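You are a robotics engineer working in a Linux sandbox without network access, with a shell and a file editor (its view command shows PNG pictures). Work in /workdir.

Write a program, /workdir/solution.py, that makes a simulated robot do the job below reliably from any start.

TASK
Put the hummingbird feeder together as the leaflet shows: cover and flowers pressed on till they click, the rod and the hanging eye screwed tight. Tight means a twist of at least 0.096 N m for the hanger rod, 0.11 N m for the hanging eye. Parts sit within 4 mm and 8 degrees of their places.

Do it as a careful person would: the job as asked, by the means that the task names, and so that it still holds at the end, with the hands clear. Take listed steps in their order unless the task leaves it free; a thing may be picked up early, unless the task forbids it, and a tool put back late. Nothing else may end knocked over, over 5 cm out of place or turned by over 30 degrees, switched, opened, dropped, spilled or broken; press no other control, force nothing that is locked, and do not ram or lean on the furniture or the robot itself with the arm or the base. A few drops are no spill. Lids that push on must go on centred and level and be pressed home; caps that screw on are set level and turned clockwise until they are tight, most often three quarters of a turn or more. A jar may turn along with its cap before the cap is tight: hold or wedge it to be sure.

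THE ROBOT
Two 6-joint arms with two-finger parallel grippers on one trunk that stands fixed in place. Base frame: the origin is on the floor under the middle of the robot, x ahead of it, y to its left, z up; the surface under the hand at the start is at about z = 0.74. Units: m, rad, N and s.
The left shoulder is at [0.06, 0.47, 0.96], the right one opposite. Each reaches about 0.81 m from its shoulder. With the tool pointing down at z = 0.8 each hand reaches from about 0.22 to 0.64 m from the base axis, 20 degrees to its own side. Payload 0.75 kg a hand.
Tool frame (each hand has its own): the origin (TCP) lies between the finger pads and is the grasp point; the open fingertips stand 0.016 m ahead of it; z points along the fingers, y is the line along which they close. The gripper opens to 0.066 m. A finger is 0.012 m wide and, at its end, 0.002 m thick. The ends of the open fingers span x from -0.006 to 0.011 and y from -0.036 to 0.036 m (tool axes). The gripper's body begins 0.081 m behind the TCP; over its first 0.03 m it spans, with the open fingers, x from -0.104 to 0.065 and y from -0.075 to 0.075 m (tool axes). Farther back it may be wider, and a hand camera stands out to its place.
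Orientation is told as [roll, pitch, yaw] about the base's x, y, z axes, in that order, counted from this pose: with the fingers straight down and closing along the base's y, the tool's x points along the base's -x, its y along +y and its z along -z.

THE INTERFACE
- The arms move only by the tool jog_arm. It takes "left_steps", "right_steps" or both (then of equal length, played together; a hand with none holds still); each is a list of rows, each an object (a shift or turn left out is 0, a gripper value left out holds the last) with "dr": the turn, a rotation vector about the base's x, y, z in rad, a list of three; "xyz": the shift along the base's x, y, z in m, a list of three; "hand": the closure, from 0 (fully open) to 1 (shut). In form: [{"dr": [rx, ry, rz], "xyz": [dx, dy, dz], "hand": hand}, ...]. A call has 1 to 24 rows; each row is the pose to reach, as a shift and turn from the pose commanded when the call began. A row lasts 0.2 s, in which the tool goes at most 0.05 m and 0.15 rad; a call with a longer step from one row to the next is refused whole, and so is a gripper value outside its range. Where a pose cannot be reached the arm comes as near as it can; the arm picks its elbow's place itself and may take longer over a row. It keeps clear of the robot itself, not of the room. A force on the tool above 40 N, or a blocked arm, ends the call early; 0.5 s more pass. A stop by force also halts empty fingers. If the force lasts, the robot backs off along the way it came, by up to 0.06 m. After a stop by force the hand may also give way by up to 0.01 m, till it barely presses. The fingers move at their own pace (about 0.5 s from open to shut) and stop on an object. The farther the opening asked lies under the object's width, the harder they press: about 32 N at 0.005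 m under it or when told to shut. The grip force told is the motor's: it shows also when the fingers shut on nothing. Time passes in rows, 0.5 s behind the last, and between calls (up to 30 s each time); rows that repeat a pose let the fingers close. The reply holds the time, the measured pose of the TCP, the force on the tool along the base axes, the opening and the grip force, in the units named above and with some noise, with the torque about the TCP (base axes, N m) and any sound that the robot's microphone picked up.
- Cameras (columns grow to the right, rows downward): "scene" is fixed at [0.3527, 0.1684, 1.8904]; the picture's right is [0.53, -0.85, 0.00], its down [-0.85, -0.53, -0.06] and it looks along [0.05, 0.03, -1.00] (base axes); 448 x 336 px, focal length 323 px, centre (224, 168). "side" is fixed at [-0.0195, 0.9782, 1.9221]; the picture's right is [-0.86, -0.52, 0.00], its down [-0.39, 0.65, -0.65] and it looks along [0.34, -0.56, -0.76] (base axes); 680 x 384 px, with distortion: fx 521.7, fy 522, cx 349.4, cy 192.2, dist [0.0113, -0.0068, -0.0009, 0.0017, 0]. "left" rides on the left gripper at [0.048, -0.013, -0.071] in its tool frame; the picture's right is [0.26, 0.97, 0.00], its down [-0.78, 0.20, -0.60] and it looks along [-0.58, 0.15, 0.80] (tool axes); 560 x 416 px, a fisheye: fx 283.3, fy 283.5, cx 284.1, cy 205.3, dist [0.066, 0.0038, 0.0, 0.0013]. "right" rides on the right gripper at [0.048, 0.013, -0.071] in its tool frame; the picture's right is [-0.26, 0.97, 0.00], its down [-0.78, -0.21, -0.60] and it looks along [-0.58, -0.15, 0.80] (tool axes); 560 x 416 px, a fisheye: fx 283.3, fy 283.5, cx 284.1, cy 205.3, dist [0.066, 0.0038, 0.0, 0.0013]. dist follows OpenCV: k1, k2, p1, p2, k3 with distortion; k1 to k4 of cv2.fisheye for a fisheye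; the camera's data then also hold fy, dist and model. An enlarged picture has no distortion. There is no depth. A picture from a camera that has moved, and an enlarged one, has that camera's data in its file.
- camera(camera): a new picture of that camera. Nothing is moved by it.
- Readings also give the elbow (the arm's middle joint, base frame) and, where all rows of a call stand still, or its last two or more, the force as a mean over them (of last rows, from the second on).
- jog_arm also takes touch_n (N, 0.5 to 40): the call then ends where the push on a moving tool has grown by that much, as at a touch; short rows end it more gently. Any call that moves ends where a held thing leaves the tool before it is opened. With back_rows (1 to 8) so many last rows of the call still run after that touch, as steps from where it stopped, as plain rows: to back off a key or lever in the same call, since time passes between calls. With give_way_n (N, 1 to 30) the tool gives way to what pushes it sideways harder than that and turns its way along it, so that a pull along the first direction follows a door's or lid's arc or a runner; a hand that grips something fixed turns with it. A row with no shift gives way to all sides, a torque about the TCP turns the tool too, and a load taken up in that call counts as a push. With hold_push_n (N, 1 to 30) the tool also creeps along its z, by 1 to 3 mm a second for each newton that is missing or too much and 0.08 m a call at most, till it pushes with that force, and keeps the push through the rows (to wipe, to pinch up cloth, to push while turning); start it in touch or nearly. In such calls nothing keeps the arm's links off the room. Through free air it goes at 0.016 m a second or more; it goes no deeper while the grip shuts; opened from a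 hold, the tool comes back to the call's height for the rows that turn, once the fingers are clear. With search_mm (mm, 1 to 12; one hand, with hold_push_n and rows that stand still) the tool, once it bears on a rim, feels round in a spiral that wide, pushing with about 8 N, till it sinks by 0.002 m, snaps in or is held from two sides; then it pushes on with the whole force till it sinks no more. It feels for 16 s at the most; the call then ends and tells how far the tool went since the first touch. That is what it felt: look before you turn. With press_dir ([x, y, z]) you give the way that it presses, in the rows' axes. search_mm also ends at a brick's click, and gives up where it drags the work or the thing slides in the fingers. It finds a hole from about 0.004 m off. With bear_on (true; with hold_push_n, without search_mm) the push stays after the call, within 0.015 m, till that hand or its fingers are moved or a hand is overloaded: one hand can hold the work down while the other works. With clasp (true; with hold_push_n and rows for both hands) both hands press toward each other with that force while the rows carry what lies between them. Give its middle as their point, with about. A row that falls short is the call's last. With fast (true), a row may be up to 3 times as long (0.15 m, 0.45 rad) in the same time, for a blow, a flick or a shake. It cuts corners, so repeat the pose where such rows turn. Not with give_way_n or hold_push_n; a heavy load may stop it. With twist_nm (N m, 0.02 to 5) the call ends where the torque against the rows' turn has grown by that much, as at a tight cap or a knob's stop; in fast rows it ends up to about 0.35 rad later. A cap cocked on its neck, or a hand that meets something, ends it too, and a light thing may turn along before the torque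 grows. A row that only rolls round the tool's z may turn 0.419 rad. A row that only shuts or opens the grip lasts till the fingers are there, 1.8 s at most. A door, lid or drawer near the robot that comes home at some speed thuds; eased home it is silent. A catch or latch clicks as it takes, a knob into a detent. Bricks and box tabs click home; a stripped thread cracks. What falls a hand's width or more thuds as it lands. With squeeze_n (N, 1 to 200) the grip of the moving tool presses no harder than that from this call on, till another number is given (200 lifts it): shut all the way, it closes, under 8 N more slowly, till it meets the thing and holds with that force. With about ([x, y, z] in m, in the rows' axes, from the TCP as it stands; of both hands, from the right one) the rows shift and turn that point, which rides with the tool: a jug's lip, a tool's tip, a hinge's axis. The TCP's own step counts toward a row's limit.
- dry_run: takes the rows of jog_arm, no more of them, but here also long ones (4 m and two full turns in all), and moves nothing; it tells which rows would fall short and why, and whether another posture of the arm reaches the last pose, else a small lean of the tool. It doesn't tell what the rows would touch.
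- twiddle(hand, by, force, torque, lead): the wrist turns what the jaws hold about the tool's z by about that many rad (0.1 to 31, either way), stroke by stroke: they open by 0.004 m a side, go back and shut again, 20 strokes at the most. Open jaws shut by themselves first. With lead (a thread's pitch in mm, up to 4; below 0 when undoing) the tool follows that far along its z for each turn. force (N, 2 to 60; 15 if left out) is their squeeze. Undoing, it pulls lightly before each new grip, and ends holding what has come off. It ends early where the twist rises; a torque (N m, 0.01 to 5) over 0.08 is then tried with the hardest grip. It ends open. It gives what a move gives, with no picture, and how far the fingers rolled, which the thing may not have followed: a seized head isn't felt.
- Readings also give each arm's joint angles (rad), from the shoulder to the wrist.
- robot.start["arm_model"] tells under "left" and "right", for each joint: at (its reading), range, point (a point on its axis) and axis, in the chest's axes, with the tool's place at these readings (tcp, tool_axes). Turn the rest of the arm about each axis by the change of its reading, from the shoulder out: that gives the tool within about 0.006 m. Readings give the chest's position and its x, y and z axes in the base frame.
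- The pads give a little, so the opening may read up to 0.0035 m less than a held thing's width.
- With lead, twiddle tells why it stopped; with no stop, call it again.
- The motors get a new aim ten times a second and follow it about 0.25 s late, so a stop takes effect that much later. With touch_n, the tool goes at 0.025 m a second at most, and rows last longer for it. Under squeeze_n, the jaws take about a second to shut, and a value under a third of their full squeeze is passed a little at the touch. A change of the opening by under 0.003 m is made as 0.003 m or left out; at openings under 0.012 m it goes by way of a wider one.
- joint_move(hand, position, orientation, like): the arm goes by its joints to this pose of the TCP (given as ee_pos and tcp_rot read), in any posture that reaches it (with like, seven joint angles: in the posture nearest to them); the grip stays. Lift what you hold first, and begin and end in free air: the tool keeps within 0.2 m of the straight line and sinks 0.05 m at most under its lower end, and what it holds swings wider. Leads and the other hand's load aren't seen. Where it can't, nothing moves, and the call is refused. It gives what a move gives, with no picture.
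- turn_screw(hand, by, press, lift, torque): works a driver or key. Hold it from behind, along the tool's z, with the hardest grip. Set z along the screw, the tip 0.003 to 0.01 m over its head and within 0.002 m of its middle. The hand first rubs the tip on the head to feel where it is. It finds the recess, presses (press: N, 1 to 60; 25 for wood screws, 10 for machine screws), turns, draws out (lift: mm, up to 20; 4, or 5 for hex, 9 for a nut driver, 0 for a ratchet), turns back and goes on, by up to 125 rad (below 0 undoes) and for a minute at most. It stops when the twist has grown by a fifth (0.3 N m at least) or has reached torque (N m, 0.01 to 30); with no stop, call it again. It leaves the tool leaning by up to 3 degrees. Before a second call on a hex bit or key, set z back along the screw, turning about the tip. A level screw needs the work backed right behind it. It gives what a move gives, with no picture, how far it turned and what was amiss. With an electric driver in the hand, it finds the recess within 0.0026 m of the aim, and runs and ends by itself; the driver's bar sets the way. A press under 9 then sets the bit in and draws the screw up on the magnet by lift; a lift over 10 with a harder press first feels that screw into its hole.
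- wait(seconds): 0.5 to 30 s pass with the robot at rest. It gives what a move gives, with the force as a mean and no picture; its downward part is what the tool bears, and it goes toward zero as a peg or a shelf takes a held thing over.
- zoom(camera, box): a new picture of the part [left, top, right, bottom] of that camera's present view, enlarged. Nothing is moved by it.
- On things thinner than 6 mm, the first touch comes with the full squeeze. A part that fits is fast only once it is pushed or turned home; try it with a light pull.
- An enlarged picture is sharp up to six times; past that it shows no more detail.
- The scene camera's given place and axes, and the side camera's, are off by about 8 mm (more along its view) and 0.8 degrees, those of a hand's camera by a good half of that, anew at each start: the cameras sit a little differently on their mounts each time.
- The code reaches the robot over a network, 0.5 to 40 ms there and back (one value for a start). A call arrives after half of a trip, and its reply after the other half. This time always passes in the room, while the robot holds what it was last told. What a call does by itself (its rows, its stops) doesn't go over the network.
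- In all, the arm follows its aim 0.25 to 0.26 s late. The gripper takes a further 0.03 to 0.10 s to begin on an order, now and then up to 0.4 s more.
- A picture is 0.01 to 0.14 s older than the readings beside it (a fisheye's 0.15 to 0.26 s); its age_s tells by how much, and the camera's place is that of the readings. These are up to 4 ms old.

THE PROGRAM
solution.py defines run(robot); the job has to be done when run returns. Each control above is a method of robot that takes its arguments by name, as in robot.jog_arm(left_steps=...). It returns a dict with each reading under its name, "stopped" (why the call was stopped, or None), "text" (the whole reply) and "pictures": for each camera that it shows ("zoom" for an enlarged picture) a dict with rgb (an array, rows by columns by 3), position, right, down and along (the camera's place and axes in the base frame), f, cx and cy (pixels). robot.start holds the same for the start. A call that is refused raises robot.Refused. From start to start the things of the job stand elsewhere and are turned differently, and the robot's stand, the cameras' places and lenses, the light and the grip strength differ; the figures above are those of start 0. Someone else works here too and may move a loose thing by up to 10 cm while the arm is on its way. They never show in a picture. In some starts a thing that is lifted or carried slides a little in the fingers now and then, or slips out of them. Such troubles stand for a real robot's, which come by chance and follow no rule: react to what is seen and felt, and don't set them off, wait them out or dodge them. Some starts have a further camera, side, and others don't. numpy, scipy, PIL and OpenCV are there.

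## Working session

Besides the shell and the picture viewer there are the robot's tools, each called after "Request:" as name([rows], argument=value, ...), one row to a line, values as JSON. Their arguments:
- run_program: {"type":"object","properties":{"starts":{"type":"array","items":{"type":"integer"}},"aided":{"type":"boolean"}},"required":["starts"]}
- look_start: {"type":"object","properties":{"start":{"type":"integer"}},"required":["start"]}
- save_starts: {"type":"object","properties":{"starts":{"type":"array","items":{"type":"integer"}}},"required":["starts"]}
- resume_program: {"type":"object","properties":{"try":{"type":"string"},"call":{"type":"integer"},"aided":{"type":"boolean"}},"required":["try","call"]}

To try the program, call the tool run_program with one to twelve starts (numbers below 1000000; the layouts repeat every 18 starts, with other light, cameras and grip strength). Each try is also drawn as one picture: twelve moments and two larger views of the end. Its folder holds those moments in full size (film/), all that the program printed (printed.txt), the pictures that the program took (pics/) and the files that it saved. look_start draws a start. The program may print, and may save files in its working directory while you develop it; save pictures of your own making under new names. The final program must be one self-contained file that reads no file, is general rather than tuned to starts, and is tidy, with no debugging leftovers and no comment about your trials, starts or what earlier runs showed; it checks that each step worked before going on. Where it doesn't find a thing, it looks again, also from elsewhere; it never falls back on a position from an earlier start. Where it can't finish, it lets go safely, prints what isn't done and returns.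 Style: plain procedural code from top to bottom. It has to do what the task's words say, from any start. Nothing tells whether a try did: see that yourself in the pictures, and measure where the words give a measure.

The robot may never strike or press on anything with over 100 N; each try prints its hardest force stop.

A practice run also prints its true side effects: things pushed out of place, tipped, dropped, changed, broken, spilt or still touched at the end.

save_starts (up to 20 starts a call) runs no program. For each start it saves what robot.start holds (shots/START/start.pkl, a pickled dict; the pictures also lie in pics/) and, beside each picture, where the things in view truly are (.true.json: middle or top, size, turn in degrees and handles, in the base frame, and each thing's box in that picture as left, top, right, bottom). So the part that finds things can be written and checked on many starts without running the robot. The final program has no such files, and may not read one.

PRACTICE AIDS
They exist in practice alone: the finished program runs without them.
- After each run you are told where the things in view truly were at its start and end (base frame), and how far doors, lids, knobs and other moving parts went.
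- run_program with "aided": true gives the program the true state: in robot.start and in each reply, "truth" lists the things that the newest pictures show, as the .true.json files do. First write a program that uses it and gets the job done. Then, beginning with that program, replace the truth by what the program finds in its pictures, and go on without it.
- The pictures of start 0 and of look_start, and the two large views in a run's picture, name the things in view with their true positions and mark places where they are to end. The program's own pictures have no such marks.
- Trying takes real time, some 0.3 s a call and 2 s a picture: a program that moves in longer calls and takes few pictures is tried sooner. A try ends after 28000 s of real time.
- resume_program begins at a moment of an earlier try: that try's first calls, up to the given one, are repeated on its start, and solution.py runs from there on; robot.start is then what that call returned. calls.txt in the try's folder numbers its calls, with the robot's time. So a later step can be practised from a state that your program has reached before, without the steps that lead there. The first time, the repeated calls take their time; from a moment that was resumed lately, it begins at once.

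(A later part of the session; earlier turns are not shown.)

```bash
cd /workdir; cat src/70_steps.py src/80_run.py; cat dev/tail.py dev/full.py dev/d.py
```

```text
# ---------------------------------------------------------------- putting parts on the feeder

# height on the feeder's base part when home; how far above that a part first meets the feeder, and comes to rest (mm)
SEATS = dict(ring=(12.6, 21.4, 0), cover=(27.5, 6.5, 1.7), flower=(3.5, 7.5, 0.5), rod=(-4.2, 31, 7.6),
             moat=(100, 31.7, 0), eye=(124, 7.1, 4.1))
# The arm yields outward where it bears on a rim, so a part that comes from the near side slides into a close fit.
SWEEPS = dict(flower=4.5 * MM, moat=2.5 * MM, eye=4.5 * MM)


def seat_of(kind, hole=None):
    place = np.eye(4) if hole is None else fifths(0.044)[hole]
    return feeder_base().pose @ shifted(place, SEATS[kind][0] * MM * UP)


def fetch(kind, holes=(None,)):
    """Take a part in the hand that can bring it home, by way of other places if need be; gives hand, part and hole."""
    seats = {hole: seat_of(kind, hole) for hole in holes}
    for part in sorted(loose(kind), key=lambda part: (not part.astray, gap(middle(part), middle(feeder_base())))):
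        for _ in range(4):
            plan = plan_home(part, seats)
            note('PLAN', kind, plan and (round(plan.cost, 2), plan.side, plan.key))
            if plan:
                if kind in ('ring', 'cover'):
                    look_down_on_feeder()
                take(plan.side, part, plan.lean)
                return plan.side, part, plan.key
            plan = plan_relay(part, seats)
            if not plan:
                break
            take(plan.side, part, plan.lean)
            set_down(plan.side, part, plan.place)
    raise Trouble(f'no hand can bring the {kind} to the feeder' if loose(kind) else f'the {kind} is not to be seen')


def sight(side, part, hole):
    """Look at the held part and at the feeder; gives the tool's pose that brings the part home."""
    mark = the('moat') if part.kind == 'eye' else feeder_base()
    view = look_in_hand(side, part, box_of(mark, 0.005))
    if part.kind == 'cover':
        return aimed(side, part, seat_of('cover'))
    seen = look_at_feeder(view, mark, 0.0006 if part.kind == 'ring' else 0.004)
    seat = seat_of(part.kind, hole)
    point = seat[:3, 3] * (1, 1, 0) + min(seat[2, 3], mark.pose[2, 3] + 0.03) * UP
    return aimed(side, part, shifted(seat, apply(seen @ inverse(mark.pose), point) - point))


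def line_up(side, part, hole):
    """Hold the part a little over its seat; gives the tool's pose that brings it home."""
    for _ in range(3):
        carry_over(side, part, seat_of(part.kind, hole), (SEATS[part.kind][1] + 12) * MM,
                   STROKE_START if part.kind == 'eye' else None)
        goal = sight(side, part, hole)
        note('miss', 1000 * (tool(side) - goal)[:3, 3], np.degrees(turn_between(tool(side), goal)))
        if gap(tool(side)[:3, 3], goal[:3, 3]) < 0.005 and turn_between(tool(side), goal) < 0.08:
            break
    return goal


def rests(side, part):
    """Whether the held part is seen to be down on its seat."""
    goal = sight(side, part, None)
    miss = (tool(side) - goal)[:3, 3] - SEATS[part.kind][2] * MM * UP
    note('rests', 1000 * miss, np.degrees(turn_between(tool(side), goal)))
    return gap(miss, (0, 0)) < 0.004 and miss[2] < 0.005 and turn_between(tool(side), goal) < 0.07


def clicked():
    return any(word in sound for sound in world.heard for word in ('snap', 'click'))


def pressed_home(side, goal):
    """Press harder and harder till the click, unless the part gives way in the fingers."""
    for force in (10, 17, 24, 30, 30):
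        if not clicked() and tool(side)[2, 3] > goal[2, 3] - 0.003:
            press(side, force)
    press(side, 1)
    return clicked()


def insert(side, part, hole=None):
    """Line the held part up by sight and lower it onto its seat; press it home, or start it on its thread."""
    mouth, rest = np.array(SEATS[part.kind][1:]) * MM
    for attempt in range(8):
        goal = shifted(line_up(side, part, hole), (attempt > 1) * 0.0012 * heading(2.4 * attempt))
        inward = unit((world.arms[side].shoulder - goal[:3, 3]) * (1, 1, 0))
        settle(side, shifted(goal, (mouth + 0.005) * UP + SWEEPS.get(part.kind, 0) * inward), 0.0015)
        world.heard = []
        lower(side, shifted(goal, (mouth - 0.0045) * UP))
        home = clicked() or tool(side)[2, 3] < goal[2, 3] + mouth - 0.0012
        if home and part.kind == 'eye':
            home = catches(side, part)
        elif home:
            if not clicked():
                lower(side, shifted(goal, (rest - 0.0015) * UP))
            home = tool(side)[2, 3] < goal[2, 3] + rest + 0.005 and (
                pressed_home(side, goal) if part.kind in ('flower', 'cover') else rests(side, part))
        note('z', 1000 * (tool(side) - goal)[:3, 3], home)
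        if home:
            return
        check_grip(side, part)
        line_to(side, shifted(tool(side), (goal[2, 3] + mouth + 0.012 - tool(side)[2, 3]) * UP), 0.01)
    raise Trouble(f'the {part.kind} does not go onto its seat')


def leave_on_feeder(side, part, hole=None):
    seat = shifted(seat_of(part.kind, hole), part.to_go * UP)
    part.pose = aimed(side, part, seat) @ inverse(part.grip.pose)
    part.seated, part.astray, part.hole = True, False, hole
    let_go(side, part)


def seen_home(kind):
    """Look round the seat of a part; keeps it as seated if it is seen to rest there, else forgets it."""
    seat = shifted(seat_of(kind), SEATS[kind][2] * MM * UP)
    part = new_part(kind, seat)
    world.parts = [other for other in world.parts if other.kind != kind] + [part]
    try:
        part.pose, score = best_pose(look_round(kind, middle(part)), kind, middle(part)[None], stray_axes(kind, [0]))
        part.seated = score > 0.2 and np.linalg.norm((part.pose - seat)[:3, 3]) < 0.006 and part.pose[2, 2] > np.cos(0.08)
    finally:
        world.parts = world.parts if part.seated else world.parts[:-1]
    if part.seated:
        part.to_go = SEATS[kind][2] * MM
        part.pose = frame(turn(UP * np.arctan2(part.pose[1, 0], part.pose[0, 0])), seat[:3, 3])
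    return part.seated


# ---------------------------------------------------------------- screwing

# twist asked for, pitch, and height of the fingertips on the part
THREADS = dict(rod=(0.096, 1.25 * MM, 94 * MM), eye=(0.11, 1.0 * MM, 4 * MM))
STROKE_START, STROKE_END = -2.5, 2.2
TWIST_MARGIN = 0.06


def roll(side, axis, angles, force, **options):
    """Turn the hand about its axis while it pushes; gives the twist that it then bears, and whether it was stopped."""
    reply = push(side, [dict(dr=(axis * angle).tolist()) for angle in angles], force, **options)
    note('roll', round(angles[-1], 2), round(joints(side)[5], 2), 1000 * tool(side)[:3, 3], round(-axis @ reply[side + '_moment'], 3), reply[side + '_force'], opening(side), reply['stopped'], world.heard)
    return -axis @ reply[side + '_moment'], bool(reply['stopped'])


def stroke(side, wanted, force):
    """Turn the held part on while pressing the feeder onto the table; tells whether it bore the wanted twist."""
    axis = forward(side, world.arms[side].command)[:3, 2]
    while joints(side)[5] < STROKE_END - 0.1:
        angle = min(STROKE_END - joints(side)[5], 3.0)
        angles = np.linspace(0, angle, int(angle / 0.16) + 2)[1:]
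        borne, stopped = roll(side, axis, [*angles, angle, angle, angle], force, twist_nm=0.1)
        if stopped or borne > 0.1:
            twists = [1.0, 1.0]
            while len(twists) < 11 and max(twists[-2:]) > 0.09:
                twists.append(roll(side, axis, [0.04, 0.08, 0.08, 0.08, 0.08], force + 3)[0])
                if sum(twist > wanted for twist in twists[2:]) == 2:
                    return True
            if len(twists) == 11 or not holds(side, 0.018, 0.003):
                return False
    return False


def turn_on(side, part):
    """Give the held part one stroke, and keep count of how far it still has to go."""
    wanted, pitch, _ = THREADS[part.kind]
    start = joints(side)[5]
    tight = stroke(side, wanted + TWIST_MARGIN, 5 + 4 * np.clip(-part.to_go / pitch, 0, 1.5))
    part.to_go -= (joints(side)[5] - start) / (2 * np.pi) * pitch
    part.tight = tight and part.to_go < 2 * pitch
    note('STROKE', tight, 1000 * part.to_go)
    press(side, 1)


def catches(side, eye):
    """Give the eye its first stroke and a light pull; tells whether the feeder is seen to rise with it."""
    eye.to_go = SEATS['eye'][2] * MM
    turn_on(side, eye)
    start, moat = tool(side), the('moat')
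    line_to(side, shifted(start, 0.009 * UP), 0.004)
    rise = (tool(side) - start)[:3, 3]
    view = close_view(side, box_of(moat, 0.012))
    pose, score = max((fit([view], 'moat', shifted(moat.pose, share * rise), (0.01, 0.01, 0.01, 0.005, 0.005, 0.002),
                           reaches(view, moat, 0.005)) for share in (0, 1)), key=lambda result: result[1])
    note('pull', 1000 * rise, round(score, 2), 1000 * (pose - moat.pose)[:3, 3], view=view, parts=[('moat', pose)])
    lower(side, shifted(start, 0.001 * UP))
    return score > 0.12 and pose[2, 3] - moat.pose[2, 3] > rise[2] / 2


def upright_pose(part):
    """The left tool straight over a part that is on its way down its thread, with the wrist wound back."""
    point = apply(seat_of(part.kind), (0, 0, max(part.to_go, 0) + THREADS[part.kind][2] + TIP[2]))
    T = frame(tool_axes(np.arctan2(part.pose[1, 1], part.pose[0, 1])), point)
    wrist = joints_for('left', T)[5]
    wound = (wrist - STROKE_START + 0.2) % np.pi + STROKE_START - 0.2 if part.kind == 'eye' else STROKE_START
    return T @ frame(turn(UP * (wound - wrist)))


def screw_tight(part):
    """Turn a part that stands on its thread with the left hand, stroke by stroke, until it is tight."""
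    withdraw('right')
    set_opening('left', 0.046)
    travel('left', shifted(upright_pose(part), 0.05 * UP))
    while not part.tight and part.to_go > -3 * THREADS[part.kind][1]:
        look_at_feeder(close_view('left', box_of(feeder_base(), 0.008)), feeder_base(), 0.006)
        settle('left', upright_pose(part), 0.001)
        set_opening('left', 0)
        note('regrip', 1000 * (tool('left') - upright_pose(part))[:3, 3], opening('left'), 1000 * feeder_base().pose[:2, 3])
        if not holds('left', 0.018, 0.003):
            part.seated = False
            raise Trouble(f'the {part.kind} is not between the fingers')
        before = part.to_go
        turn_on('left', part)
        closing = tool('left')[:3, 1]
        part.pose = frame(turn(UP * np.arctan2(closing[1], closing[0])), apply(seat_of(part.kind), max(part.to_go, 0) * UP))
        set_opening('left', 0.046)
        line_to('left', shifted(tool('left'), (0.05 if part.tight else 0.012) * UP))
        if not part.tight:
            swing_to('left', np.r_[joints('left')[:5], joints_for('left', upright_pose(part))[5]])
            if before - part.to_go < 0.2 * THREADS[part.kind][1]:
                raise Trouble(f'the {part.kind} sticks on its thread')
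    if not part.tight:
        part.to_go = 0.0
        raise Trouble(f'the {part.kind} does not come tight')


# ---------------------------------------------------------------- the steps of the leaflet

def place_bowl():
    """Stand the bowl where the ring has room and the arms can work over it."""
    bowl = the('bowl')
    for room, apart in ((0.085, 0.125), (0.078, 0.11), (0.07, 0.1)):
        spots = free_spots(bowl, room, apart)
        if len(spots) and site_cost(spots).min() < 1.1:
            break
    if not len(spots):
        raise Trouble('there is no room for the feeder')
    site = spots[site_cost(spots).argmin()]
    note('SITE', site, room, site_cost(site))
    if gap(site, middle(bowl)) > 0.015 or bowl.astray:
        plan = plan_move(bowl, {0: resting_at('bowl', site, np.eye(3))}, grip_leans(bowl))
        if not plan:
            raise Trouble('no hand can move the bowl')
        take(plan.side, bowl, plan.lean)
        set_down(plan.side, bowl, plan.place)
    bowl.pose = resting_at('bowl', middle(bowl)[:2], np.eye(3))
    bowl.seated = True


def put_on(kind):
    """Lay the ring or the moat on its ledge."""
    side, part, _ = fetch(kind)
    insert(side, part)
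    leave_on_feeder(side, part)
    if not seen_home(kind):
        raise Trouble(f'the {kind} does not lie on its seat')


def open_holes():
    return [hole for hole in range(5) if all(part.hole != hole for part in world.parts)]


def press_on(kind):
    """Press the cover or one flower on till it clicks."""
    if kind == 'flower' and world.feeder_moved:
        look_down_on_feeder()
    side, part, hole = fetch(kind, open_holes() if kind == 'flower' else [None])
    insert(side, part, hole)
    leave_on_feeder(side, part, hole)
    KINDS['cover'] = make_cover(open_holes())
    world.feeder_moved = kind == 'cover'


def screw_on(kind):
    """Set the rod or the eye on its thread, if it is not there yet, and turn it tight."""
    if not seated(kind):
        side, part, _ = fetch(kind)
        part.to_go = SEATS[kind][2] * MM
        insert(side, part)
        leave_on_feeder(side, part)
    screw_tight(the(kind))


# ---------------------------------------------------------------- the job

STEPS = dict(bowl=('stand the bowl in a free place', lambda _: place_bowl()), ring=('put the ring on', put_on),
             cover=('press the cover on', press_on), flower=('press the flowers in', press_on),
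             rod=('screw the rod in', screw_on), moat=('put the moat on', put_on), eye=('screw the eye on', screw_on))
TRIES = 9


def begin(robot):
    world.robot, world.reading, world.lenses = robot, robot.start, robot.start['pictures']
    world.arms = {side: describe_arm(robot.start, side) for side in SIDES}
    for side in SIDES:
        guess_command(side, 0)
    world.scene_errors, world.white, world.fixed = np.zeros(6), {}, np.zeros((0, 3))
    world.parts, world.trays, world.heard, world.failed, world.doubts = [], [], [], [], []
    world.feeder_moved = False
    KINDS['cover'] = make_cover(range(5))


def free_hand(side):
    """After a trouble: put what the hand still holds on a free place, and draw the fingers clear."""
    arm = world.arms[side]
    part = arm.load
    if part and holds(side, part.grip.width):
        line_to(side, raised(side, tool(side), tool(side)[2, 3] + 0.035), 0.01)
        cloud, upright = obstacles(part), righted(part)
        fingers = upright @ part.grip.pose[:3, 2]
        steeper = unit(np.cross(fingers, -UP)) * angle_between(fingers, -UP)
        places = [resting_at(part.kind, spot, turn(share * steeper) @ upright) for share in (0, 0.2, 0.4, 0.7, 1)
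                  for spot in handy_spots(part, side)]
        reachable = (place for place in places if np.isfinite(best_drop(side, part.kind, part.grip, place, cloud, 0.0)[0]))
        set_down(side, part, next(reachable, part.rest))
    elif not arm.parked:
        arm.load = None
        set_opening(side, min(OPEN, opening(side) + 0.012))
        line_to(side, raised(side, tool(side), tool(side)[2, 3] + 0.05))


def persist(name, step):
    """Do a step; after a trouble free the hands and begin it anew."""
    for count in range(TRIES):
        try:
            for side in SIDES if count else ():
                free_hand(side)
            return step()
        except (Trouble, world.robot.Refused) as trouble:
            print(f'Trying to {name}: {trouble}')
            note('TROUBLE', name, trouble)
    raise Trouble(f'could not {name}')


def do_step(kind):
    """Look over the table, search for a part that is missing, and put one part of this kind in its place."""
    look_over_table()
    if len(loose(kind)) + len(seated(kind)) < COUNTS[kind]:
        if kind not in ('ring', 'rod', 'moat', 'eye') or not seen_home(kind):
            search_for(kind)
    if kind in to_do():
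        STEPS[kind][1](kind)


def to_do():
    return [kind for kind in STEPS if sum(part.tight or kind not in THREADS for part in seated(kind)) < COUNTS[kind]]


def run(robot):
    begin(robot)
    try:
        persist('find the parts', learn_errors)
        while to_do():
            kind = to_do()[0]
            note('STEP', kind)
            persist(STEPS[kind][0], lambda: do_step(kind))
    except Trouble as trouble:
        print(f'Giving up: {trouble}. Not done:', '; '.join(STEPS[kind][0] for kind in to_do()))
    for side in SIDES:
        for finish in (free_hand, withdraw) if to_do() else (withdraw,):
            try:
                finish(side)
            except (Trouble, robot.Refused) as trouble:
                print(f'Clearing the {side} hand: {trouble}')

# ---- development only
import pickle as _pk, time as _time
np.set_printoptions(precision=2,suppress=True,linewidth=200)
TRUTH={}; _call=call; NCALL=[0]; NPIC=[0]
def call(control, **a):
    NCALL[0]+=1
    before={h:read_pose(h) for h in SIDES}
    r=_call(control, **a)
    if r.get('truth') is not None and r.get('pictures') and getattr(world.robot,'real',1):
        for t in r['truth']: TRUTH[(t['name'],t.get('id'))]=t
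        _pk.dump((NCALL[0],r['truth']),open('truth.pkl','ab'))
    if 'left_ee_pos' in r:
        for h in SIDES:
            rows=a.get(h+'_steps')
            if rows or a.get('hand')==h:
                want=1000*np.array(rows[-1].get('xyz',(0,0,0))) if rows else np.zeros(3)
                got=1000*(read_pose(h)-before[h])[:3,3]
                o={k:v for k,v in a.items() if not k.endswith('_steps')}
                open('trace.txt','a').write(f"[{NCALL[0]}] {control} {h[0]} n={len(rows or [])} want {want} got {got} F {r[h+'_force']} M {r[h+'_moment']} gap {r[h+'_finger_gap']} {o} {r['stopped'] or ''} {[x for x in r['text'].splitlines() if not x.startswith(('t:','left','right','chest','stop')) and 'joints allow' not in x]}\n")
    return r
_follow=follow
def follow(side,path):
    arm=world.arms[side]; q0=joints(side); c0=arm.command.copy(); sure=arm.sure; aims,runs=aims_along(side,path)
    _follow(side,path)
    if getattr(world.robot,'real',1): _pk.dump(dict(n=NCALL[0],t=world.reading['t'],side=side,q0=q0,c0=c0,aim=aims[-1],runs=runs,sure=sure,leads=arm.leads.copy(),q1=joints(side),goal=path[-1],F=world.reading[side+'_force'],M=world.reading[side+'_moment']),open('moves.pkl','ab'))
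def overlay(view,parts,scale=1,cam=None):
    im=cv2.resize(view['rgb'],None,fx=scale,fy=scale,interpolation=cv2.INTER_CUBIC)
    for p in parts:
        m=match(view,p.kind,p.pose,3,cam)
        if not hasattr(m,'places'): continue
        for u,k in zip(m.places,m.found): cv2.circle(im,tuple(np.round(((u+.5)*scale-.5)*8).astype(int).tolist()),6,(0,255,0) if k else (0,80,255),-1,cv2.LINE_AA,3)
    return im
LOG=[]
def note(*a,view=None,parts=(),views=None):
    if views is not None and getattr(world.robot,'real',1):
        _pk.dump([{k:v for k,v in w.items() if k!='balanced'} for w in views],open(f't{NCALL[0]:04d}.pkl','wb'))
        cv2.imwrite(f't{NCALL[0]:04d}.jpg',(np.clip(top_view(views,AREA_LOW,AREA_HIGH,TRAY+.011),0,1.15)*220).astype(np.uint8)[::-1,::-1,::-1])
    s=' '.join([f'[{NCALL[0]}]']+[str(x) for x in a])
    if view is not None:
        NPIC[0]+=1; name=f'v{NCALL[0]:04d}_{NPIC[0]}'; s+=' '+name
        if getattr(world.robot,'real',1):
            _pk.dump(({k:v for k,v in view.items() if k!='balanced'},parts,{h:tool(h) for h in SIDES}),open(name+'.pkl','wb'))
            cv2.imwrite(name+'.jpg',overlay(view,[SimpleNamespace(kind=k,pose=T) for k,T in parts])[:,:,::-1])
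    LOG.append(s)
    if getattr(world.robot,'real',1): open('log.txt','a').write(s+'\n')
    else: print(s)
def checkpoint(name):
    call('wait',seconds=.5)
    _pk.dump((NCALL[0],{k:v for k,v in vars(world).items() if k not in('robot',)}),open(f'state_{name}.pkl','wb')); note('CHECKPOINT',name)
def restore(robot,path):
    NCALL[0],d=_pk.load(open(path,'rb')); vars(world).update(d); world.robot=robot
    for a in world.arms.values():
        if not hasattr(a,'leads'): a.leads=LEADS.copy(); a.sure=False
        a.load=getattr(a,'load',None)
    for p in world.parts: p.seated=getattr(p,'seated',False); p.hole=getattr(p,'hole',None); p.astray=getattr(p,'astray',False); p.to_go=getattr(p,'to_go',0.); p.tight=getattr(p,'tight',p.seated); p.pose[:3,:3]=Rotation.from_matrix(p.pose[:3,:3]).as_matrix()
    world.heard=[]; world.doubts=getattr(world,'doubts',[]); world.feeder_moved=getattr(world,'feeder_moved',True); world.failed=getattr(world,'failed',[])
    if any(p.kind=='cover' for p in world.parts): KINDS['cover']=make_cover([] if all(p.seated for p in world.parts if p.kind=='flower') else open_holes())
    if 'left_ee_pos' in robot.start: world.reading=robot.start
def truth_parts(things):
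    out=[]
    for t in things:
        n=t['name'].split()[-1]
        if n not in KINDS: continue
        c=np.array(t['centre']); R=turn(UP*np.radians(t['yaw']-90))
        if n=='rod': R=turn(UP*np.radians(t['yaw']+180))@turn([np.pi/2,0,0])
        out.append(SimpleNamespace(kind=n,pose=frame(R,c-R[:,2]*KINDS[n].height/2)))
    return out
def rel(A,B):
    D=inverse(A)@B; return 1000*D[:3,3], np.degrees(turn_vector(D[:3,:3]))
_persist=persist; NSTEP=[0]
def persist(name,step):
    if name!='find the parts':
        checkpoint(f'{len(seated()):02d}')
    note('clock',round(_time.time()-T0),round(_time.process_time()),round(world.reading['t']))
    return _persist(name,step)
T0=_time.time()
import sys,pickle,time; sys.path.insert(0,'/workdir'); sys.path.insert(0,'/workdir/dev')
from solution import *
np.set_printoptions(precision=2,suppress=True,linewidth=170)
STARTS=[0,5,6,12,13,14,15,17]
def load(s):
    D=pickle.load(open(f'/workdir/runs/013_start{s}/tiles.pkl','rb')); begin(SimpleNamespace(start=D['start'],real=0))
    world.white={'scene':white_of(np.vstack([v['rgb'] for v in D['tiles']]))}
    for h in SIDES: world.white[h]=white_of(np.vstack([v['rgb'] for v in D['views'] if v['camera']==h]))
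    world.trays=find_trays(top_view(D['tiles'],AREA_LOW,AREA_HIGH,TRAY+.004))
    return D
def show(ims,cols,name='m',w=None):
    ims=[(np.clip(i,0,1.15)*220).astype(np.uint8) if i.dtype!=np.uint8 else i for i in ims]
    if w: ims=[cv2.resize(i,(w,int(w*i.shape[0]/i.shape[1])),interpolation=cv2.INTER_AREA) for i in ims]
    H=max(i.shape[0] for i in ims); W=max(i.shape[1] for i in ims); out=np.zeros((H*((len(ims)+cols-1)//cols),W*cols,3),np.uint8)
    for k,i in enumerate(ims): out[k//cols*H:k//cols*H+i.shape[0],k%cols*W:k%cols*W+i.shape[1]]=i
    cv2.imwrite(f'/workdir/pics/{name}.png',out[:,:,::-1])
def classes(b):
    return np.dstack([np.maximum(colour_share(b,'red'),colour_share(b,'white')*.5),np.maximum(colour_share(b,'gold'),colour_share(b,'white')*.5),colour_share(b,'clear')])
def centre(p): return apply(p.pose,(0,0,KINDS[p.kind].height/2))
def errs(parts,truth):
    T=truth_parts(truth); out=[]
    for p in parts:
        c=[t for t in T if t.kind==p.kind]
        if c: t=min(c,key=lambda t:np.linalg.norm(centre(t)-centre(p))); out.append(1000*(centre(p)-centre(t)))
        else: out.append(np.full(3,np.nan))
    return np.array(out)
def loadcal(s):
    D=load(s); C=pickle.load(open(f'/workdir/dev/cal{s}.pkl','rb')); world.parts=C['parts']; world.scene_errors=C['scene']
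    for h in SIDES: world.arms[h].errors=C['errors'][h]
    for v,a in zip(D['tiles']+D['views'],C['aims']): v['aim']=a; v['pose']=camera_pose(v)@twist(a)
    return D
def groups(rows):
    out={}
    for kind,m in rows:
        for L,N,o,sc in zip(m.local*1000,m.normal,m.off,m.scale):
            r=np.hypot(L[0],L[1]); z=L[2]; nr=(N[0]*L[0]+N[1]*L[1])/max(r,1e-6)
            if kind=='cover' and 30<r<58: key=('hole',round(z,1))
            elif kind=='ring' and r>87: key=('hoop','out' if nr>.3 else 'in' if nr<-.3 else 'flat')
            elif kind=='ring' and r>69: key=('spoke',0)
            elif kind=='flower' and z>19: key=('petal',round(z,1),round(r*2)/2)
            elif kind=='eye' and z>16.1: key=('hoop','y' if abs(N[0])>.7 else 'out' if N@(L-(0,0,27.5))>0 else 'in')
            else:
                cre=np.abs(np.array(CREASE.get(kind,[]))-z).min()<.01
                key=(round(r,1),round(z,1) if cre else 'side')
            out.setdefault((kind,)+key,[]).append((o,sc/1000))
    for k in sorted(out,key=str):
        a=np.array(out[k])
        if len(a)>60: print(k,len(a),'px %.2f mm %.2f mad %.2f sc %.1f'%(np.median(a[:,0]),np.median(a[:,0]/a[:,1]),np.median(np.abs(a[:,0]-np.median(a[:,0]))),np.median(a[:,1])))
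CREASE={k:[z for z,n in zip(*np.unique(np.round(v.rows[np.abs(v.rows[:,1,2]-v.rows[:,2,2])>.01,0,2]*1000,3),return_counts=True))] for k,v in KINDS.items()}
import ana0
def closeups():
    D=loadcal(0); out=[]
    for run in ('004_start0','011_start0'):
        for p in ana0.load('/workdir/runs/'+run)[1]:
            if p['kind']!='zoom': continue
            v=as_view(p['cam'],{k:p[k] for k in ('rgb','position','right','down','along','f','cx','cy')})
            part=min(world.parts,key=lambda q:np.linalg.norm(project(v,centre(q))-280)/50+np.linalg.norm(centre(q)-v['pose'][:3,3])/.05)
            out.append((v,part,p['file']))
    return out
import glob
def state(run,name):
    restore(SimpleNamespace(start={},real=0),glob.glob(f'/workdir/runs/{run}*/state_{name}.pkl')[0])
def shot(run,n):
    return pickle.load(open(sorted(glob.glob(f'/workdir/runs/{run}*/v{n:04d}_*.pkl'))[0],'rb'))
def P(kind,pose): return SimpleNamespace(kind=kind,pose=pose)
def rel(A,B):
    D=inverse(A)@B; return 1000*D[:3,3], np.degrees(turn_vector(D[:3,:3]))
def moves(run):
    out=[]; f=open(glob.glob(f'/workdir/runs/{run}*/moves.pkl')[0],'rb')
    while True:
        try: out.append(pickle.load(f))
        except EOFError: return out
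import re
def shots(run,pattern):
    """(call, log line, view, kind, pose, tools) of the logged fits"""
    d=glob.glob(f'/workdir/runs/{run}*')[0]; out=[]
    for line in open(d+'/log.txt'):
        m=re.search(r'(v\d{4}_\d+)$',line.strip())
        if m and re.search(pattern,line):
            v,parts,tools=pickle.load(open(f'{d}/{m.group(1)}.pkl','rb')); n=int(m.group(1)[1:5])
            if 'opening' not in v and v['camera'] in SIDES:
                v['opening']=[float(re.search(r'gap ([\d.]+)',l).group(1)) for l in open(d+'/trace.txt') if int(l[1:l.index(']')])<=n and l.split()[2]==v['camera'][0]][-1]
            out.append((n,line.strip(),v,parts[0][0],parts[0][1],tools))
    return out
```

```bash
cd /workdir; cat dev/p6.py dev/sub.py ins.py lg.sh tb.sh; cat dev/p4.py; ls runs | tail -12; nproc; free -g | head -2; df -h . | tail -1
```

```text
from d import *
import solution as S
def shrunk(view,dist,scale):
    k=scale*1000*dist/view['f']
    if k>=1: return view
    n=round(view['rgb'].shape[0]*k); k=n/view['rgb'].shape[0]
    v={a:b for a,b in view.items() if a!='balanced'}
    v.update(rgb=cv2.resize(view['rgb'],(n,n),interpolation=cv2.INTER_AREA),f=view['f']*k,cx=view['cx']*k,cy=view['cy']*k)
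    if 'fy' in v: v['fy']*=k
    return v
def picks(kind):
    for run in ('045_start2','045_start5','046_start2','046_start5','046_start6'):
        state(run,'03')
        for n,line,v,k,pose,tools in shots(run,'locate '+kind):
            if v['opening']>.06 and pose[2,2]>.999: yield run,n,v,pose
if __name__=='__main__':
    kind=sys.argv[1]; rows=[]
    for run,n,v,pose in picks(kind):
        d=np.linalg.norm(pose[:3,3]-v['pose'][:3,3]); out=[]
        for sc in (20,6,5,4):
            w=shrunk(v,d,sc); out.append(fit([w],kind,pose,(.003,.003,.3,.01,.01,2e-5),(7,5,3,3,2,2))[1])
        w=shrunk(v,d,7); f,s=fit([w],kind,pose,(.003,.003,.3,.01,.01,.01),(7,5,3,3,2,2))
        rows.append((kind,match(w,kind,f,3)))
        print(run,n,'ray',round(np.degrees(angle_between(pose[:3,3]-v['pose'][:3,3],-UP))),v['rgb'].shape[0],round(v['f']/d/1000,1),np.array(out),'free',round(s,2),round(1000*(f-pose)[2,3],1))
    groups(rows)
def sub(f,a,b):
    f='/workdir/src/'+f if '/' not in f else f
    s=open(f).read(); assert s.count(a)==1,(f,a,s.count(a)); open(f,'w').write(s.replace(a,b))
import sys,re,glob
for run in sys.argv[1:]:
  for d in sorted(glob.glob(f'runs/{run}*')):
    print(d); L=open(d+'/log.txt').read().splitlines(); out=''
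    for i,l in enumerate(L):
        w=l.split()
        if len(w)<2: continue
        if w[1]=='TAKE': print(out); out=f'{w[0]} {w[2]} {w[3][0]}{w[4]}:'
        if w[1]=='miss' and L[i+1].split()[1]=='lower':
            j=i+1
            while L[j+1].split()[1]=='lower' and float(L[j].split()[2])>11: j+=1
            v=[float(x) for x in re.findall(r'-?\d+\.?\d*',L[j].split('lower')[1])]
            out+=f' ({v[1]:.1f},{v[2]:.1f},{v[3]:.1f}|{v[6]:.0f})'
        if w[1]=='z': out+='OK' if w[-1]=='True' else 'x'
        if w[1]=='TROUBLE': out+=' T!'
    print(out)
#!/bin/bash
# lg.sh run [from] [to]: short log
awk -v n=${2:-0} -v m=${3:-99999} '{k=substr($1,2)+0; if (k>=n && k<=m) print}' $(ls -d runs/$1*|head -1)/log.txt | grep -v "detect\|CHECK\|TABLE\|clock" | sed -e 's/stopped in row \([0-9]*\) ([a-z]* hand): the force on the tool changed.*got/TOUCH/; s/stopped in row.*torque grew.*one/TWIST/; s/  */ /g' | cut -c1-${W:-150}
#!/bin/bash
# tb.sh run [lines before]: lines before each distinct trouble
./lg.sh $1 | grep -v "feeder shift\|STEP\|PLAN\|not to be seen" | sed -e 's/ v0[0-9_]*$//; s/stopped in row.*tool; the.*/LEFT/' | grep -B${2:-4} "TROUBLE" | cut -c1-${W:-105}
from d import *
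from tru import truths
rows=[]
for run in sys.argv[1:]:
    state(run,'03'); TT=dict(truths(run))
    S=shots(run,'locate|hand|feeder')
    for a,b in zip(S,S[1:]):
        if a[3]=='flower' and b[3]=='cover' and a[0]==b[0] and a[0] in TT:
            T=TT[a[0]]; fl=apply(a[4],(0,0,.0105))
            tf=min([t for t in T if 'flower' in t['name']],key=lambda t:np.linalg.norm(t['centre']-fl)); tc=[t for t in T if 'cover' in t['name']][0]
            C=frame(turn(UP*np.radians(tc['yaw']-90)),tc['centre'])
            th=min([apply(C,f[:3,3]) for f in fifths(.044)],key=lambda p:gap(p,fl))
            h=min([apply(b[4],f[:3,3]+.0135*UP) for f in fifths(.044)],key=lambda p:gap(p,fl))
            cam=a[2]['pose'][:3,3]; fw=unit((fl-cam)*(1,1,0)); sd=np.cross(UP,fw); B=np.array([fw,sd,UP])*1000
            ef=B@(fl-tf['centre']); eh=B@(h-th)
            rows.append(ef-eh)
            print(run,a[0],a[2]['camera'][0],'ray',round(np.degrees(angle_between(fl-cam,-UP))),'flower',ef,'hole',eh,'rel',ef-eh,'tilt',round(np.degrees(np.arccos(a[4][2,2])),1),tf['tilt'])
rows=np.array(rows); print(np.median(rows,0),rows.std(0))
041_start6
041_start7
041_start8
042_start1
043_start2
044_start2
044_start5
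045_start2
045_start5
046_start2
046_start5
046_start6
2
               total        used        free      shared  buff/cache   available
Mem:               3           0           3           0           0           3
/dev/vda        252G  6.7G   75G   9% /
```

```bash
cd /workdir; python3 ins.py 046 | cut -c1-220 | head -90
```

```text
runs/046_start2

[114] bowl l10:
[154] ring l0.0: (-0.2,-0.4,-2.0|2)OK
[206] cover r-40: T!
[239] cover r-40: (-0.5,-1.1,-0.8|5)OK
[287] flower l10: (2.3,0.6,4.4|6)x (0.8,-0.5,3.5|4)x (0.8,-0.8,-1.4|2)OK
[336] flower l10: (-1.4,-1.0,4.1|7)x (-0.1,0.5,-0.0|3)OK
[383] flower l20: (-1.3,-0.5,3.1|6)x (0.3,-0.1,0.4|4)x (0.2,0.3,0.4|2)x (-1.0,0.3,-0.9|3)x (-0.3,0.3,0.4|2)x (0.9,0.0,0.1|2)x (0.9,0.9,0.8|1)x (0.8,-1.1,1.2|2)x T! T!
[539] flower l45: (0.9,-0.2,3.6|6)x (-0.2,0.0,3.7|6)x (-0.3,0.1,4.3|6)x (3.2,-1.0,3.9|7)x (1.4,-0.3,3.3|7)x (1.2,0.5,4.1|7)x (2.1,0.8,4.0|8)x (0.9,-1.8,3.6|5)x T!
[626] flower l0.0: (4.2,-1.1,4.4|7)x (0.4,-0.1,0.1|3)OK
[670] flower r-30: (0.3,0.2,2.0|1)OK
[707] flower l0.0: (0.2,-1.2,0.6|4)x (0.5,-0.3,0.7|4)x (-0.4,-1.5,1.5|1)x (0.3,-1.4,0.5|2)x (1.2,0.4,3.8|8)x (0.5,0.3,4.3|9)x T! T!
[866] flower l0.0: (-0.2,-0.2,-0.4|2)OK
[910] rod l-50: (-1.5,0.2,-2.7|2)OK
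[1050] moat r50: (-0.4,1.6,4.8|3)x (0.1,-0.2,0.1|2)OK
[1113] eye r0.0:
runs/046_start5

[109] bowl l0.0: T!
[141] ring l0.0: (0.0,0.1,-0.7|3)OK
[194] cover r30: (-0.3,-0.3,0.2|4)OK
[242] flower l10: (1.5,-0.8,4.4|4)x (-0.6,-0.4,0.7|1)OK
[283] flower r-20: (1.3,-0.4,-1.1|3)x (0.4,0.3,-1.1|2)x (0.6,-0.9,-0.4|3)x (-0.3,-0.1,-0.6|2)x (-0.5,-0.4,-0.5|3)x (0.9,0.3,-0.4|2)x (-0.5,-0.2,-0.2|2)x (0.2,-0.5,-0.7|2)x T!
[472] flower r-20: (0.6,0.6,5.1|5)x (0.3,1.2,3.0|4)OK
[516] flower r-30: (-0.7,0.5,-1.7|3)OK
[553] flower r-40: T! T!
[620] flower l10: (0.7,-0.6,1.3|3)OK
[659] flower r-40: T! T!
[727] flower l10: (-0.8,0.7,0.5|1)OK
[768] rod l-50: (2.4,-0.9,2.8|4)OK
[906] moat r-40: (-0.3,-0.5,-3.0|2)OK
[959] eye r0.0:
runs/046_start6

[114] bowl l0.0:
[155] ring l0.0: (-0.4,-0.2,0.1|3)OK
[208] cover r50: (1.0,1.2,-0.3|2)OK
[254] flower l20: (2.8,-4.0,4.7|4)x (0.8,-0.6,3.4|2)x (1.5,-3.3,4.3|5)x (1.1,-0.9,0.8|3)OK
[313] flower l-30: T!
[358] flower l20: (0.1,-0.4,0.9|2)OK
[394] flower l30: (1.0,-0.6,-0.6|2)OK
[430] flower l0.0: (1.0,-0.3,0.5|2)OK
[465] flower r-40: T!
[511] flower l20: (0.0,-0.6,0.4|3)OK
[549] rod l-50: (1.4,0.3,2.5|4)OK
[696] moat r50: (-0.7,0.3,3.4|3)x T!
[743] moat l20: (-0.4,-0.8,0.2|4)OK
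[793] eye r0.0: T!
[841] eye r0.0:
```

```bash
cd /workdir/dev; cat tru.py; python3 p4.py 046_start2 046_start5 046_start6 | cut -c1-150 | awk 'NR%2==0'
```

```text
import pickle,sys,glob
def truths(run):
    f=open(glob.glob(f'/workdir/runs/{run}*/truth.pkl')[0],'rb'); out=[]
    while True:
        try: out.append(pickle.load(f))
        except EOFError: return out
if __name__=='__main__':
    a,b=int(sys.argv[2]),int(sys.argv[3])
    for n,T in truths(sys.argv[1]):
        if a<=n<=b: print(n,[(t['name'].split()[-1],[round(1000*c) for c in t['centre']],round(t['yaw']),t['tilt']) for t in T if t['name'].split()[-1] in sys.argv[4:]])
046_start2 311 l ray 34 flower [ 1.5246 -0.9376  0.8181] hole [ 1.2067 -0.9411  0.0029] rel [0.3179 0.0035 0.8153] tilt 0.5 2
046_start2 357 l ray 36 flower [-0.416  -1.3588  0.5585] hole [-0.4617 -1.1678  0.4034] rel [ 0.0456 -0.191   0.1551] tilt 1.8 0
046_start2 403 l ray 45 flower [0.5849 1.8573 1.0559] hole [-0.278   0.7728  0.7339] rel [0.863  1.0845 0.322 ] tilt 1.4 0
046_start2 423 l ray 41 flower [  7.9581  -0.4803 -12.588 ] hole [0.2237 1.7211 0.5746] rel [  7.7344  -2.2015 -13.1625] tilt 11.6 42
046_start2 437 l ray 33 flower [ 13.5055  -1.2366 -18.015 ] hole [-0.0135  1.6002  0.8657] rel [ 13.519   -2.8368 -18.8807] tilt 16.0 70
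046_start2 454 l ray 16 flower [  9.3223  -1.958  -24.4953] hole [1.4276 1.1204 0.6112] rel [  7.8947  -3.0784 -25.1065] tilt 9.6 88
046_start2 468 l ray 25 flower [ 17.5461  -3.2713 -27.867 ] hole [0.9056 1.3578 0.41  ] rel [ 16.6405  -4.629  -28.277 ] tilt 9.8 80
046_start2 481 l ray 28 flower [ 17.3282  -1.9903 -37.5598] hole [1.3813 0.4603 0.4247] rel [ 15.9468  -2.4507 -37.9845] tilt 0.3 71
046_start2 497 l ray 19 flower [ 15.6578  -5.3949 -38.7291] hole [0.5752 1.4124 0.5005] rel [ 15.0826  -6.8072 -39.2297] tilt 0.6 85
046_start2 556 l ray 64 flower [0.2042 1.3949 1.2287] hole [-0.9508  1.1781  1.2354] rel [ 1.155   0.2168 -0.0067] tilt 3.3 2
046_start2 568 l ray 60 flower [1.1575 1.2402 0.8826] hole [-0.973   1.1058  0.896 ] rel [ 2.1305  0.1344 -0.0134] tilt 0.9 2
046_start2 580 l ray 58 flower [0.3161 1.4248 0.4395] hole [-1.0363  0.5821  1.0012] rel [ 1.3524  0.8427 -0.5617] tilt 4.6 1
046_start2 592 l ray 56 flower [0.7086 1.8431 0.3986] hole [-1.254   0.8484  0.6958] rel [ 1.9626  0.9947 -0.2971] tilt 1.4 1
046_start2 641 l ray 27 flower [ 0.1022 -2.0445  0.0529] hole [-1.4495 -2.1285  3.1189] rel [ 1.5517  0.084  -3.0659] tilt 5.7 0
046_start2 650 l ray 29 flower [-0.5004 -2.1461  1.3322] hole [-0.497 -1.513  0.724] rel [-0.0034 -0.6331  0.6082] tilt 1.3 1
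046_start2 722 l ray 27 flower [ 0.9788 -1.7282  1.9991] hole [-0.0662 -0.7735  0.2022] rel [ 1.045  -0.9548  1.7969] tilt 13.0 0
046_start2 734 l ray 32 flower [ 4.4862 -2.1261 -0.0741] hole [ 0.6284 -0.4657  0.5844] rel [ 3.8577 -1.6604 -0.6585] tilt 24.0 4
046_start2 768 l ray 10 flower [ 0.9305 -2.8484 -7.509 ] hole [-1.2658 -1.1886  0.5029] rel [ 2.1963 -1.6598 -8.0119] tilt 1.7 61
046_start2 784 l ray 37 flower [ 4.3203 -0.9262 -6.2778] hole [ 1.2179 -1.2035  0.3127] rel [ 3.1025  0.2773 -6.5905] tilt 3.9 27
046_start2 803 l ray 66 flower [4.8591 1.1347 0.0189] hole [0.6911 1.2386 0.1595] rel [ 4.1679 -0.1039 -0.1406] tilt 1.4 14
046_start2 818 l ray 84 flower [ 4.7791 -1.6857 -0.7477] hole [-1.3777  1.2047 -0.8845] rel [ 6.1569 -2.8904  0.1368] tilt 4.2 5
046_start2 887 l ray 37 flower [ 1.3409 -0.985   1.1201] hole [ 0.6213 -1.1764  0.3543] rel [0.7195 0.1914 0.7658] tilt 7.0 10
046_start5 257 l ray 39 flower [ 0.3575 -3.9638 -0.182 ] hole [-0.4996 -3.4525 -0.3939] rel [ 0.8571 -0.5114  0.2119] tilt 0.6 0
046_start5 301 r ray 13 flower [ 7.7831  1.557  -3.5646] hole [4.2123 1.0803 1.0474] rel [ 3.5708  0.4767 -4.612 ] tilt 27.2 1
046_start5 322 r ray 16 flower [-0.8696  7.668  -6.6322] hole [-1.1639  5.0139  0.3735] rel [ 0.2943  2.6541 -7.0057] tilt 0.9 29
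046_start5 354 r ray 19 flower [  5.412    8.4816 -10.5913] hole [0.0423 4.3987 0.3361] rel [  5.3696   4.0829 -10.9274] tilt 18.2 37
046_start5 366 r ray 13 flower [ 4.449   9.2092 -8.9271] hole [1.1135 4.2258 0.5788] rel [ 3.3355  4.9833 -9.506 ] tilt 1.2 30
046_start5 391 r ray 11 flower [ 4.6641  8.7322 -8.2955] hole [0.7906 4.6402 0.9953] rel [ 3.8735  4.092  -9.2909] tilt 0.7 28
046_start5 411 r ray 17 flower [ 4.8558  6.7535 -7.7301] hole [0.1891 4.7416 0.8966] rel [ 4.6667  2.0119 -8.6266] tilt 1.3 21
046_start5 433 r ray 30 flower [ 6.1584  5.2036 -6.3313] hole [-0.8645  5.1882  0.7126] rel [ 7.0229  0.0154 -7.0439] tilt 10.9 18
046_start5 489 r ray 11 flower [2.8696 2.9422 1.9658] hole [3.5407 3.0999 0.751 ] rel [-0.6711 -0.1577  1.2148] tilt 1.7 1
046_start5 533 r ray 7 flower [ 0.6577  5.0453 -0.765 ] hole [0.6453 4.8811 0.8453] rel [ 0.0124  0.1642 -1.6102] tilt 0.9 1
046_start5 639 l ray 40 flower [ 0.4378 -3.6435  0.4789] hole [ 0.4945 -3.8646  0.1182] rel [-0.0567  0.2211  0.3607] tilt 1.4 0
046_start5 748 l ray 38 flower [-3.3229 -2.1917  0.6193] hole [-2.6602 -2.71   -1.4224] rel [-0.6627  0.5183  2.0416] tilt 0.8 0
046_start6 280 l ray 46 flower [0.5403 1.1242 0.4215] hole [ 0.182   1.6411 -0.389 ] rel [ 0.3583 -0.5169  0.8106] tilt 1.1 0
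046_start6 293 l ray 45 flower [0.4861 1.7487 0.6402] hole [ 0.0619  0.9279 -0.1888] rel [0.4242 0.8208 0.829 ] tilt 0.5 1
046_start6 374 l ray 47 flower [0.8737 1.2155 0.6669] hole [ 0.6405  0.6185 -0.3253] rel [0.2331 0.5969 0.9922] tilt 0.2 0
046_start6 446 l ray 29 flower [-0.0397  1.6535 -0.2483] hole [ 0.0038  1.8745 -0.2636] rel [-0.0435 -0.221   0.0152] tilt 3.2 0
046_start6 528 l ray 47 flower [ 0.6919 -0.1789  0.1747] hole [ 0.4987  0.2384 -0.4104] rel [ 0.1932 -0.4173  0.585 ] tilt 1.0 0
```

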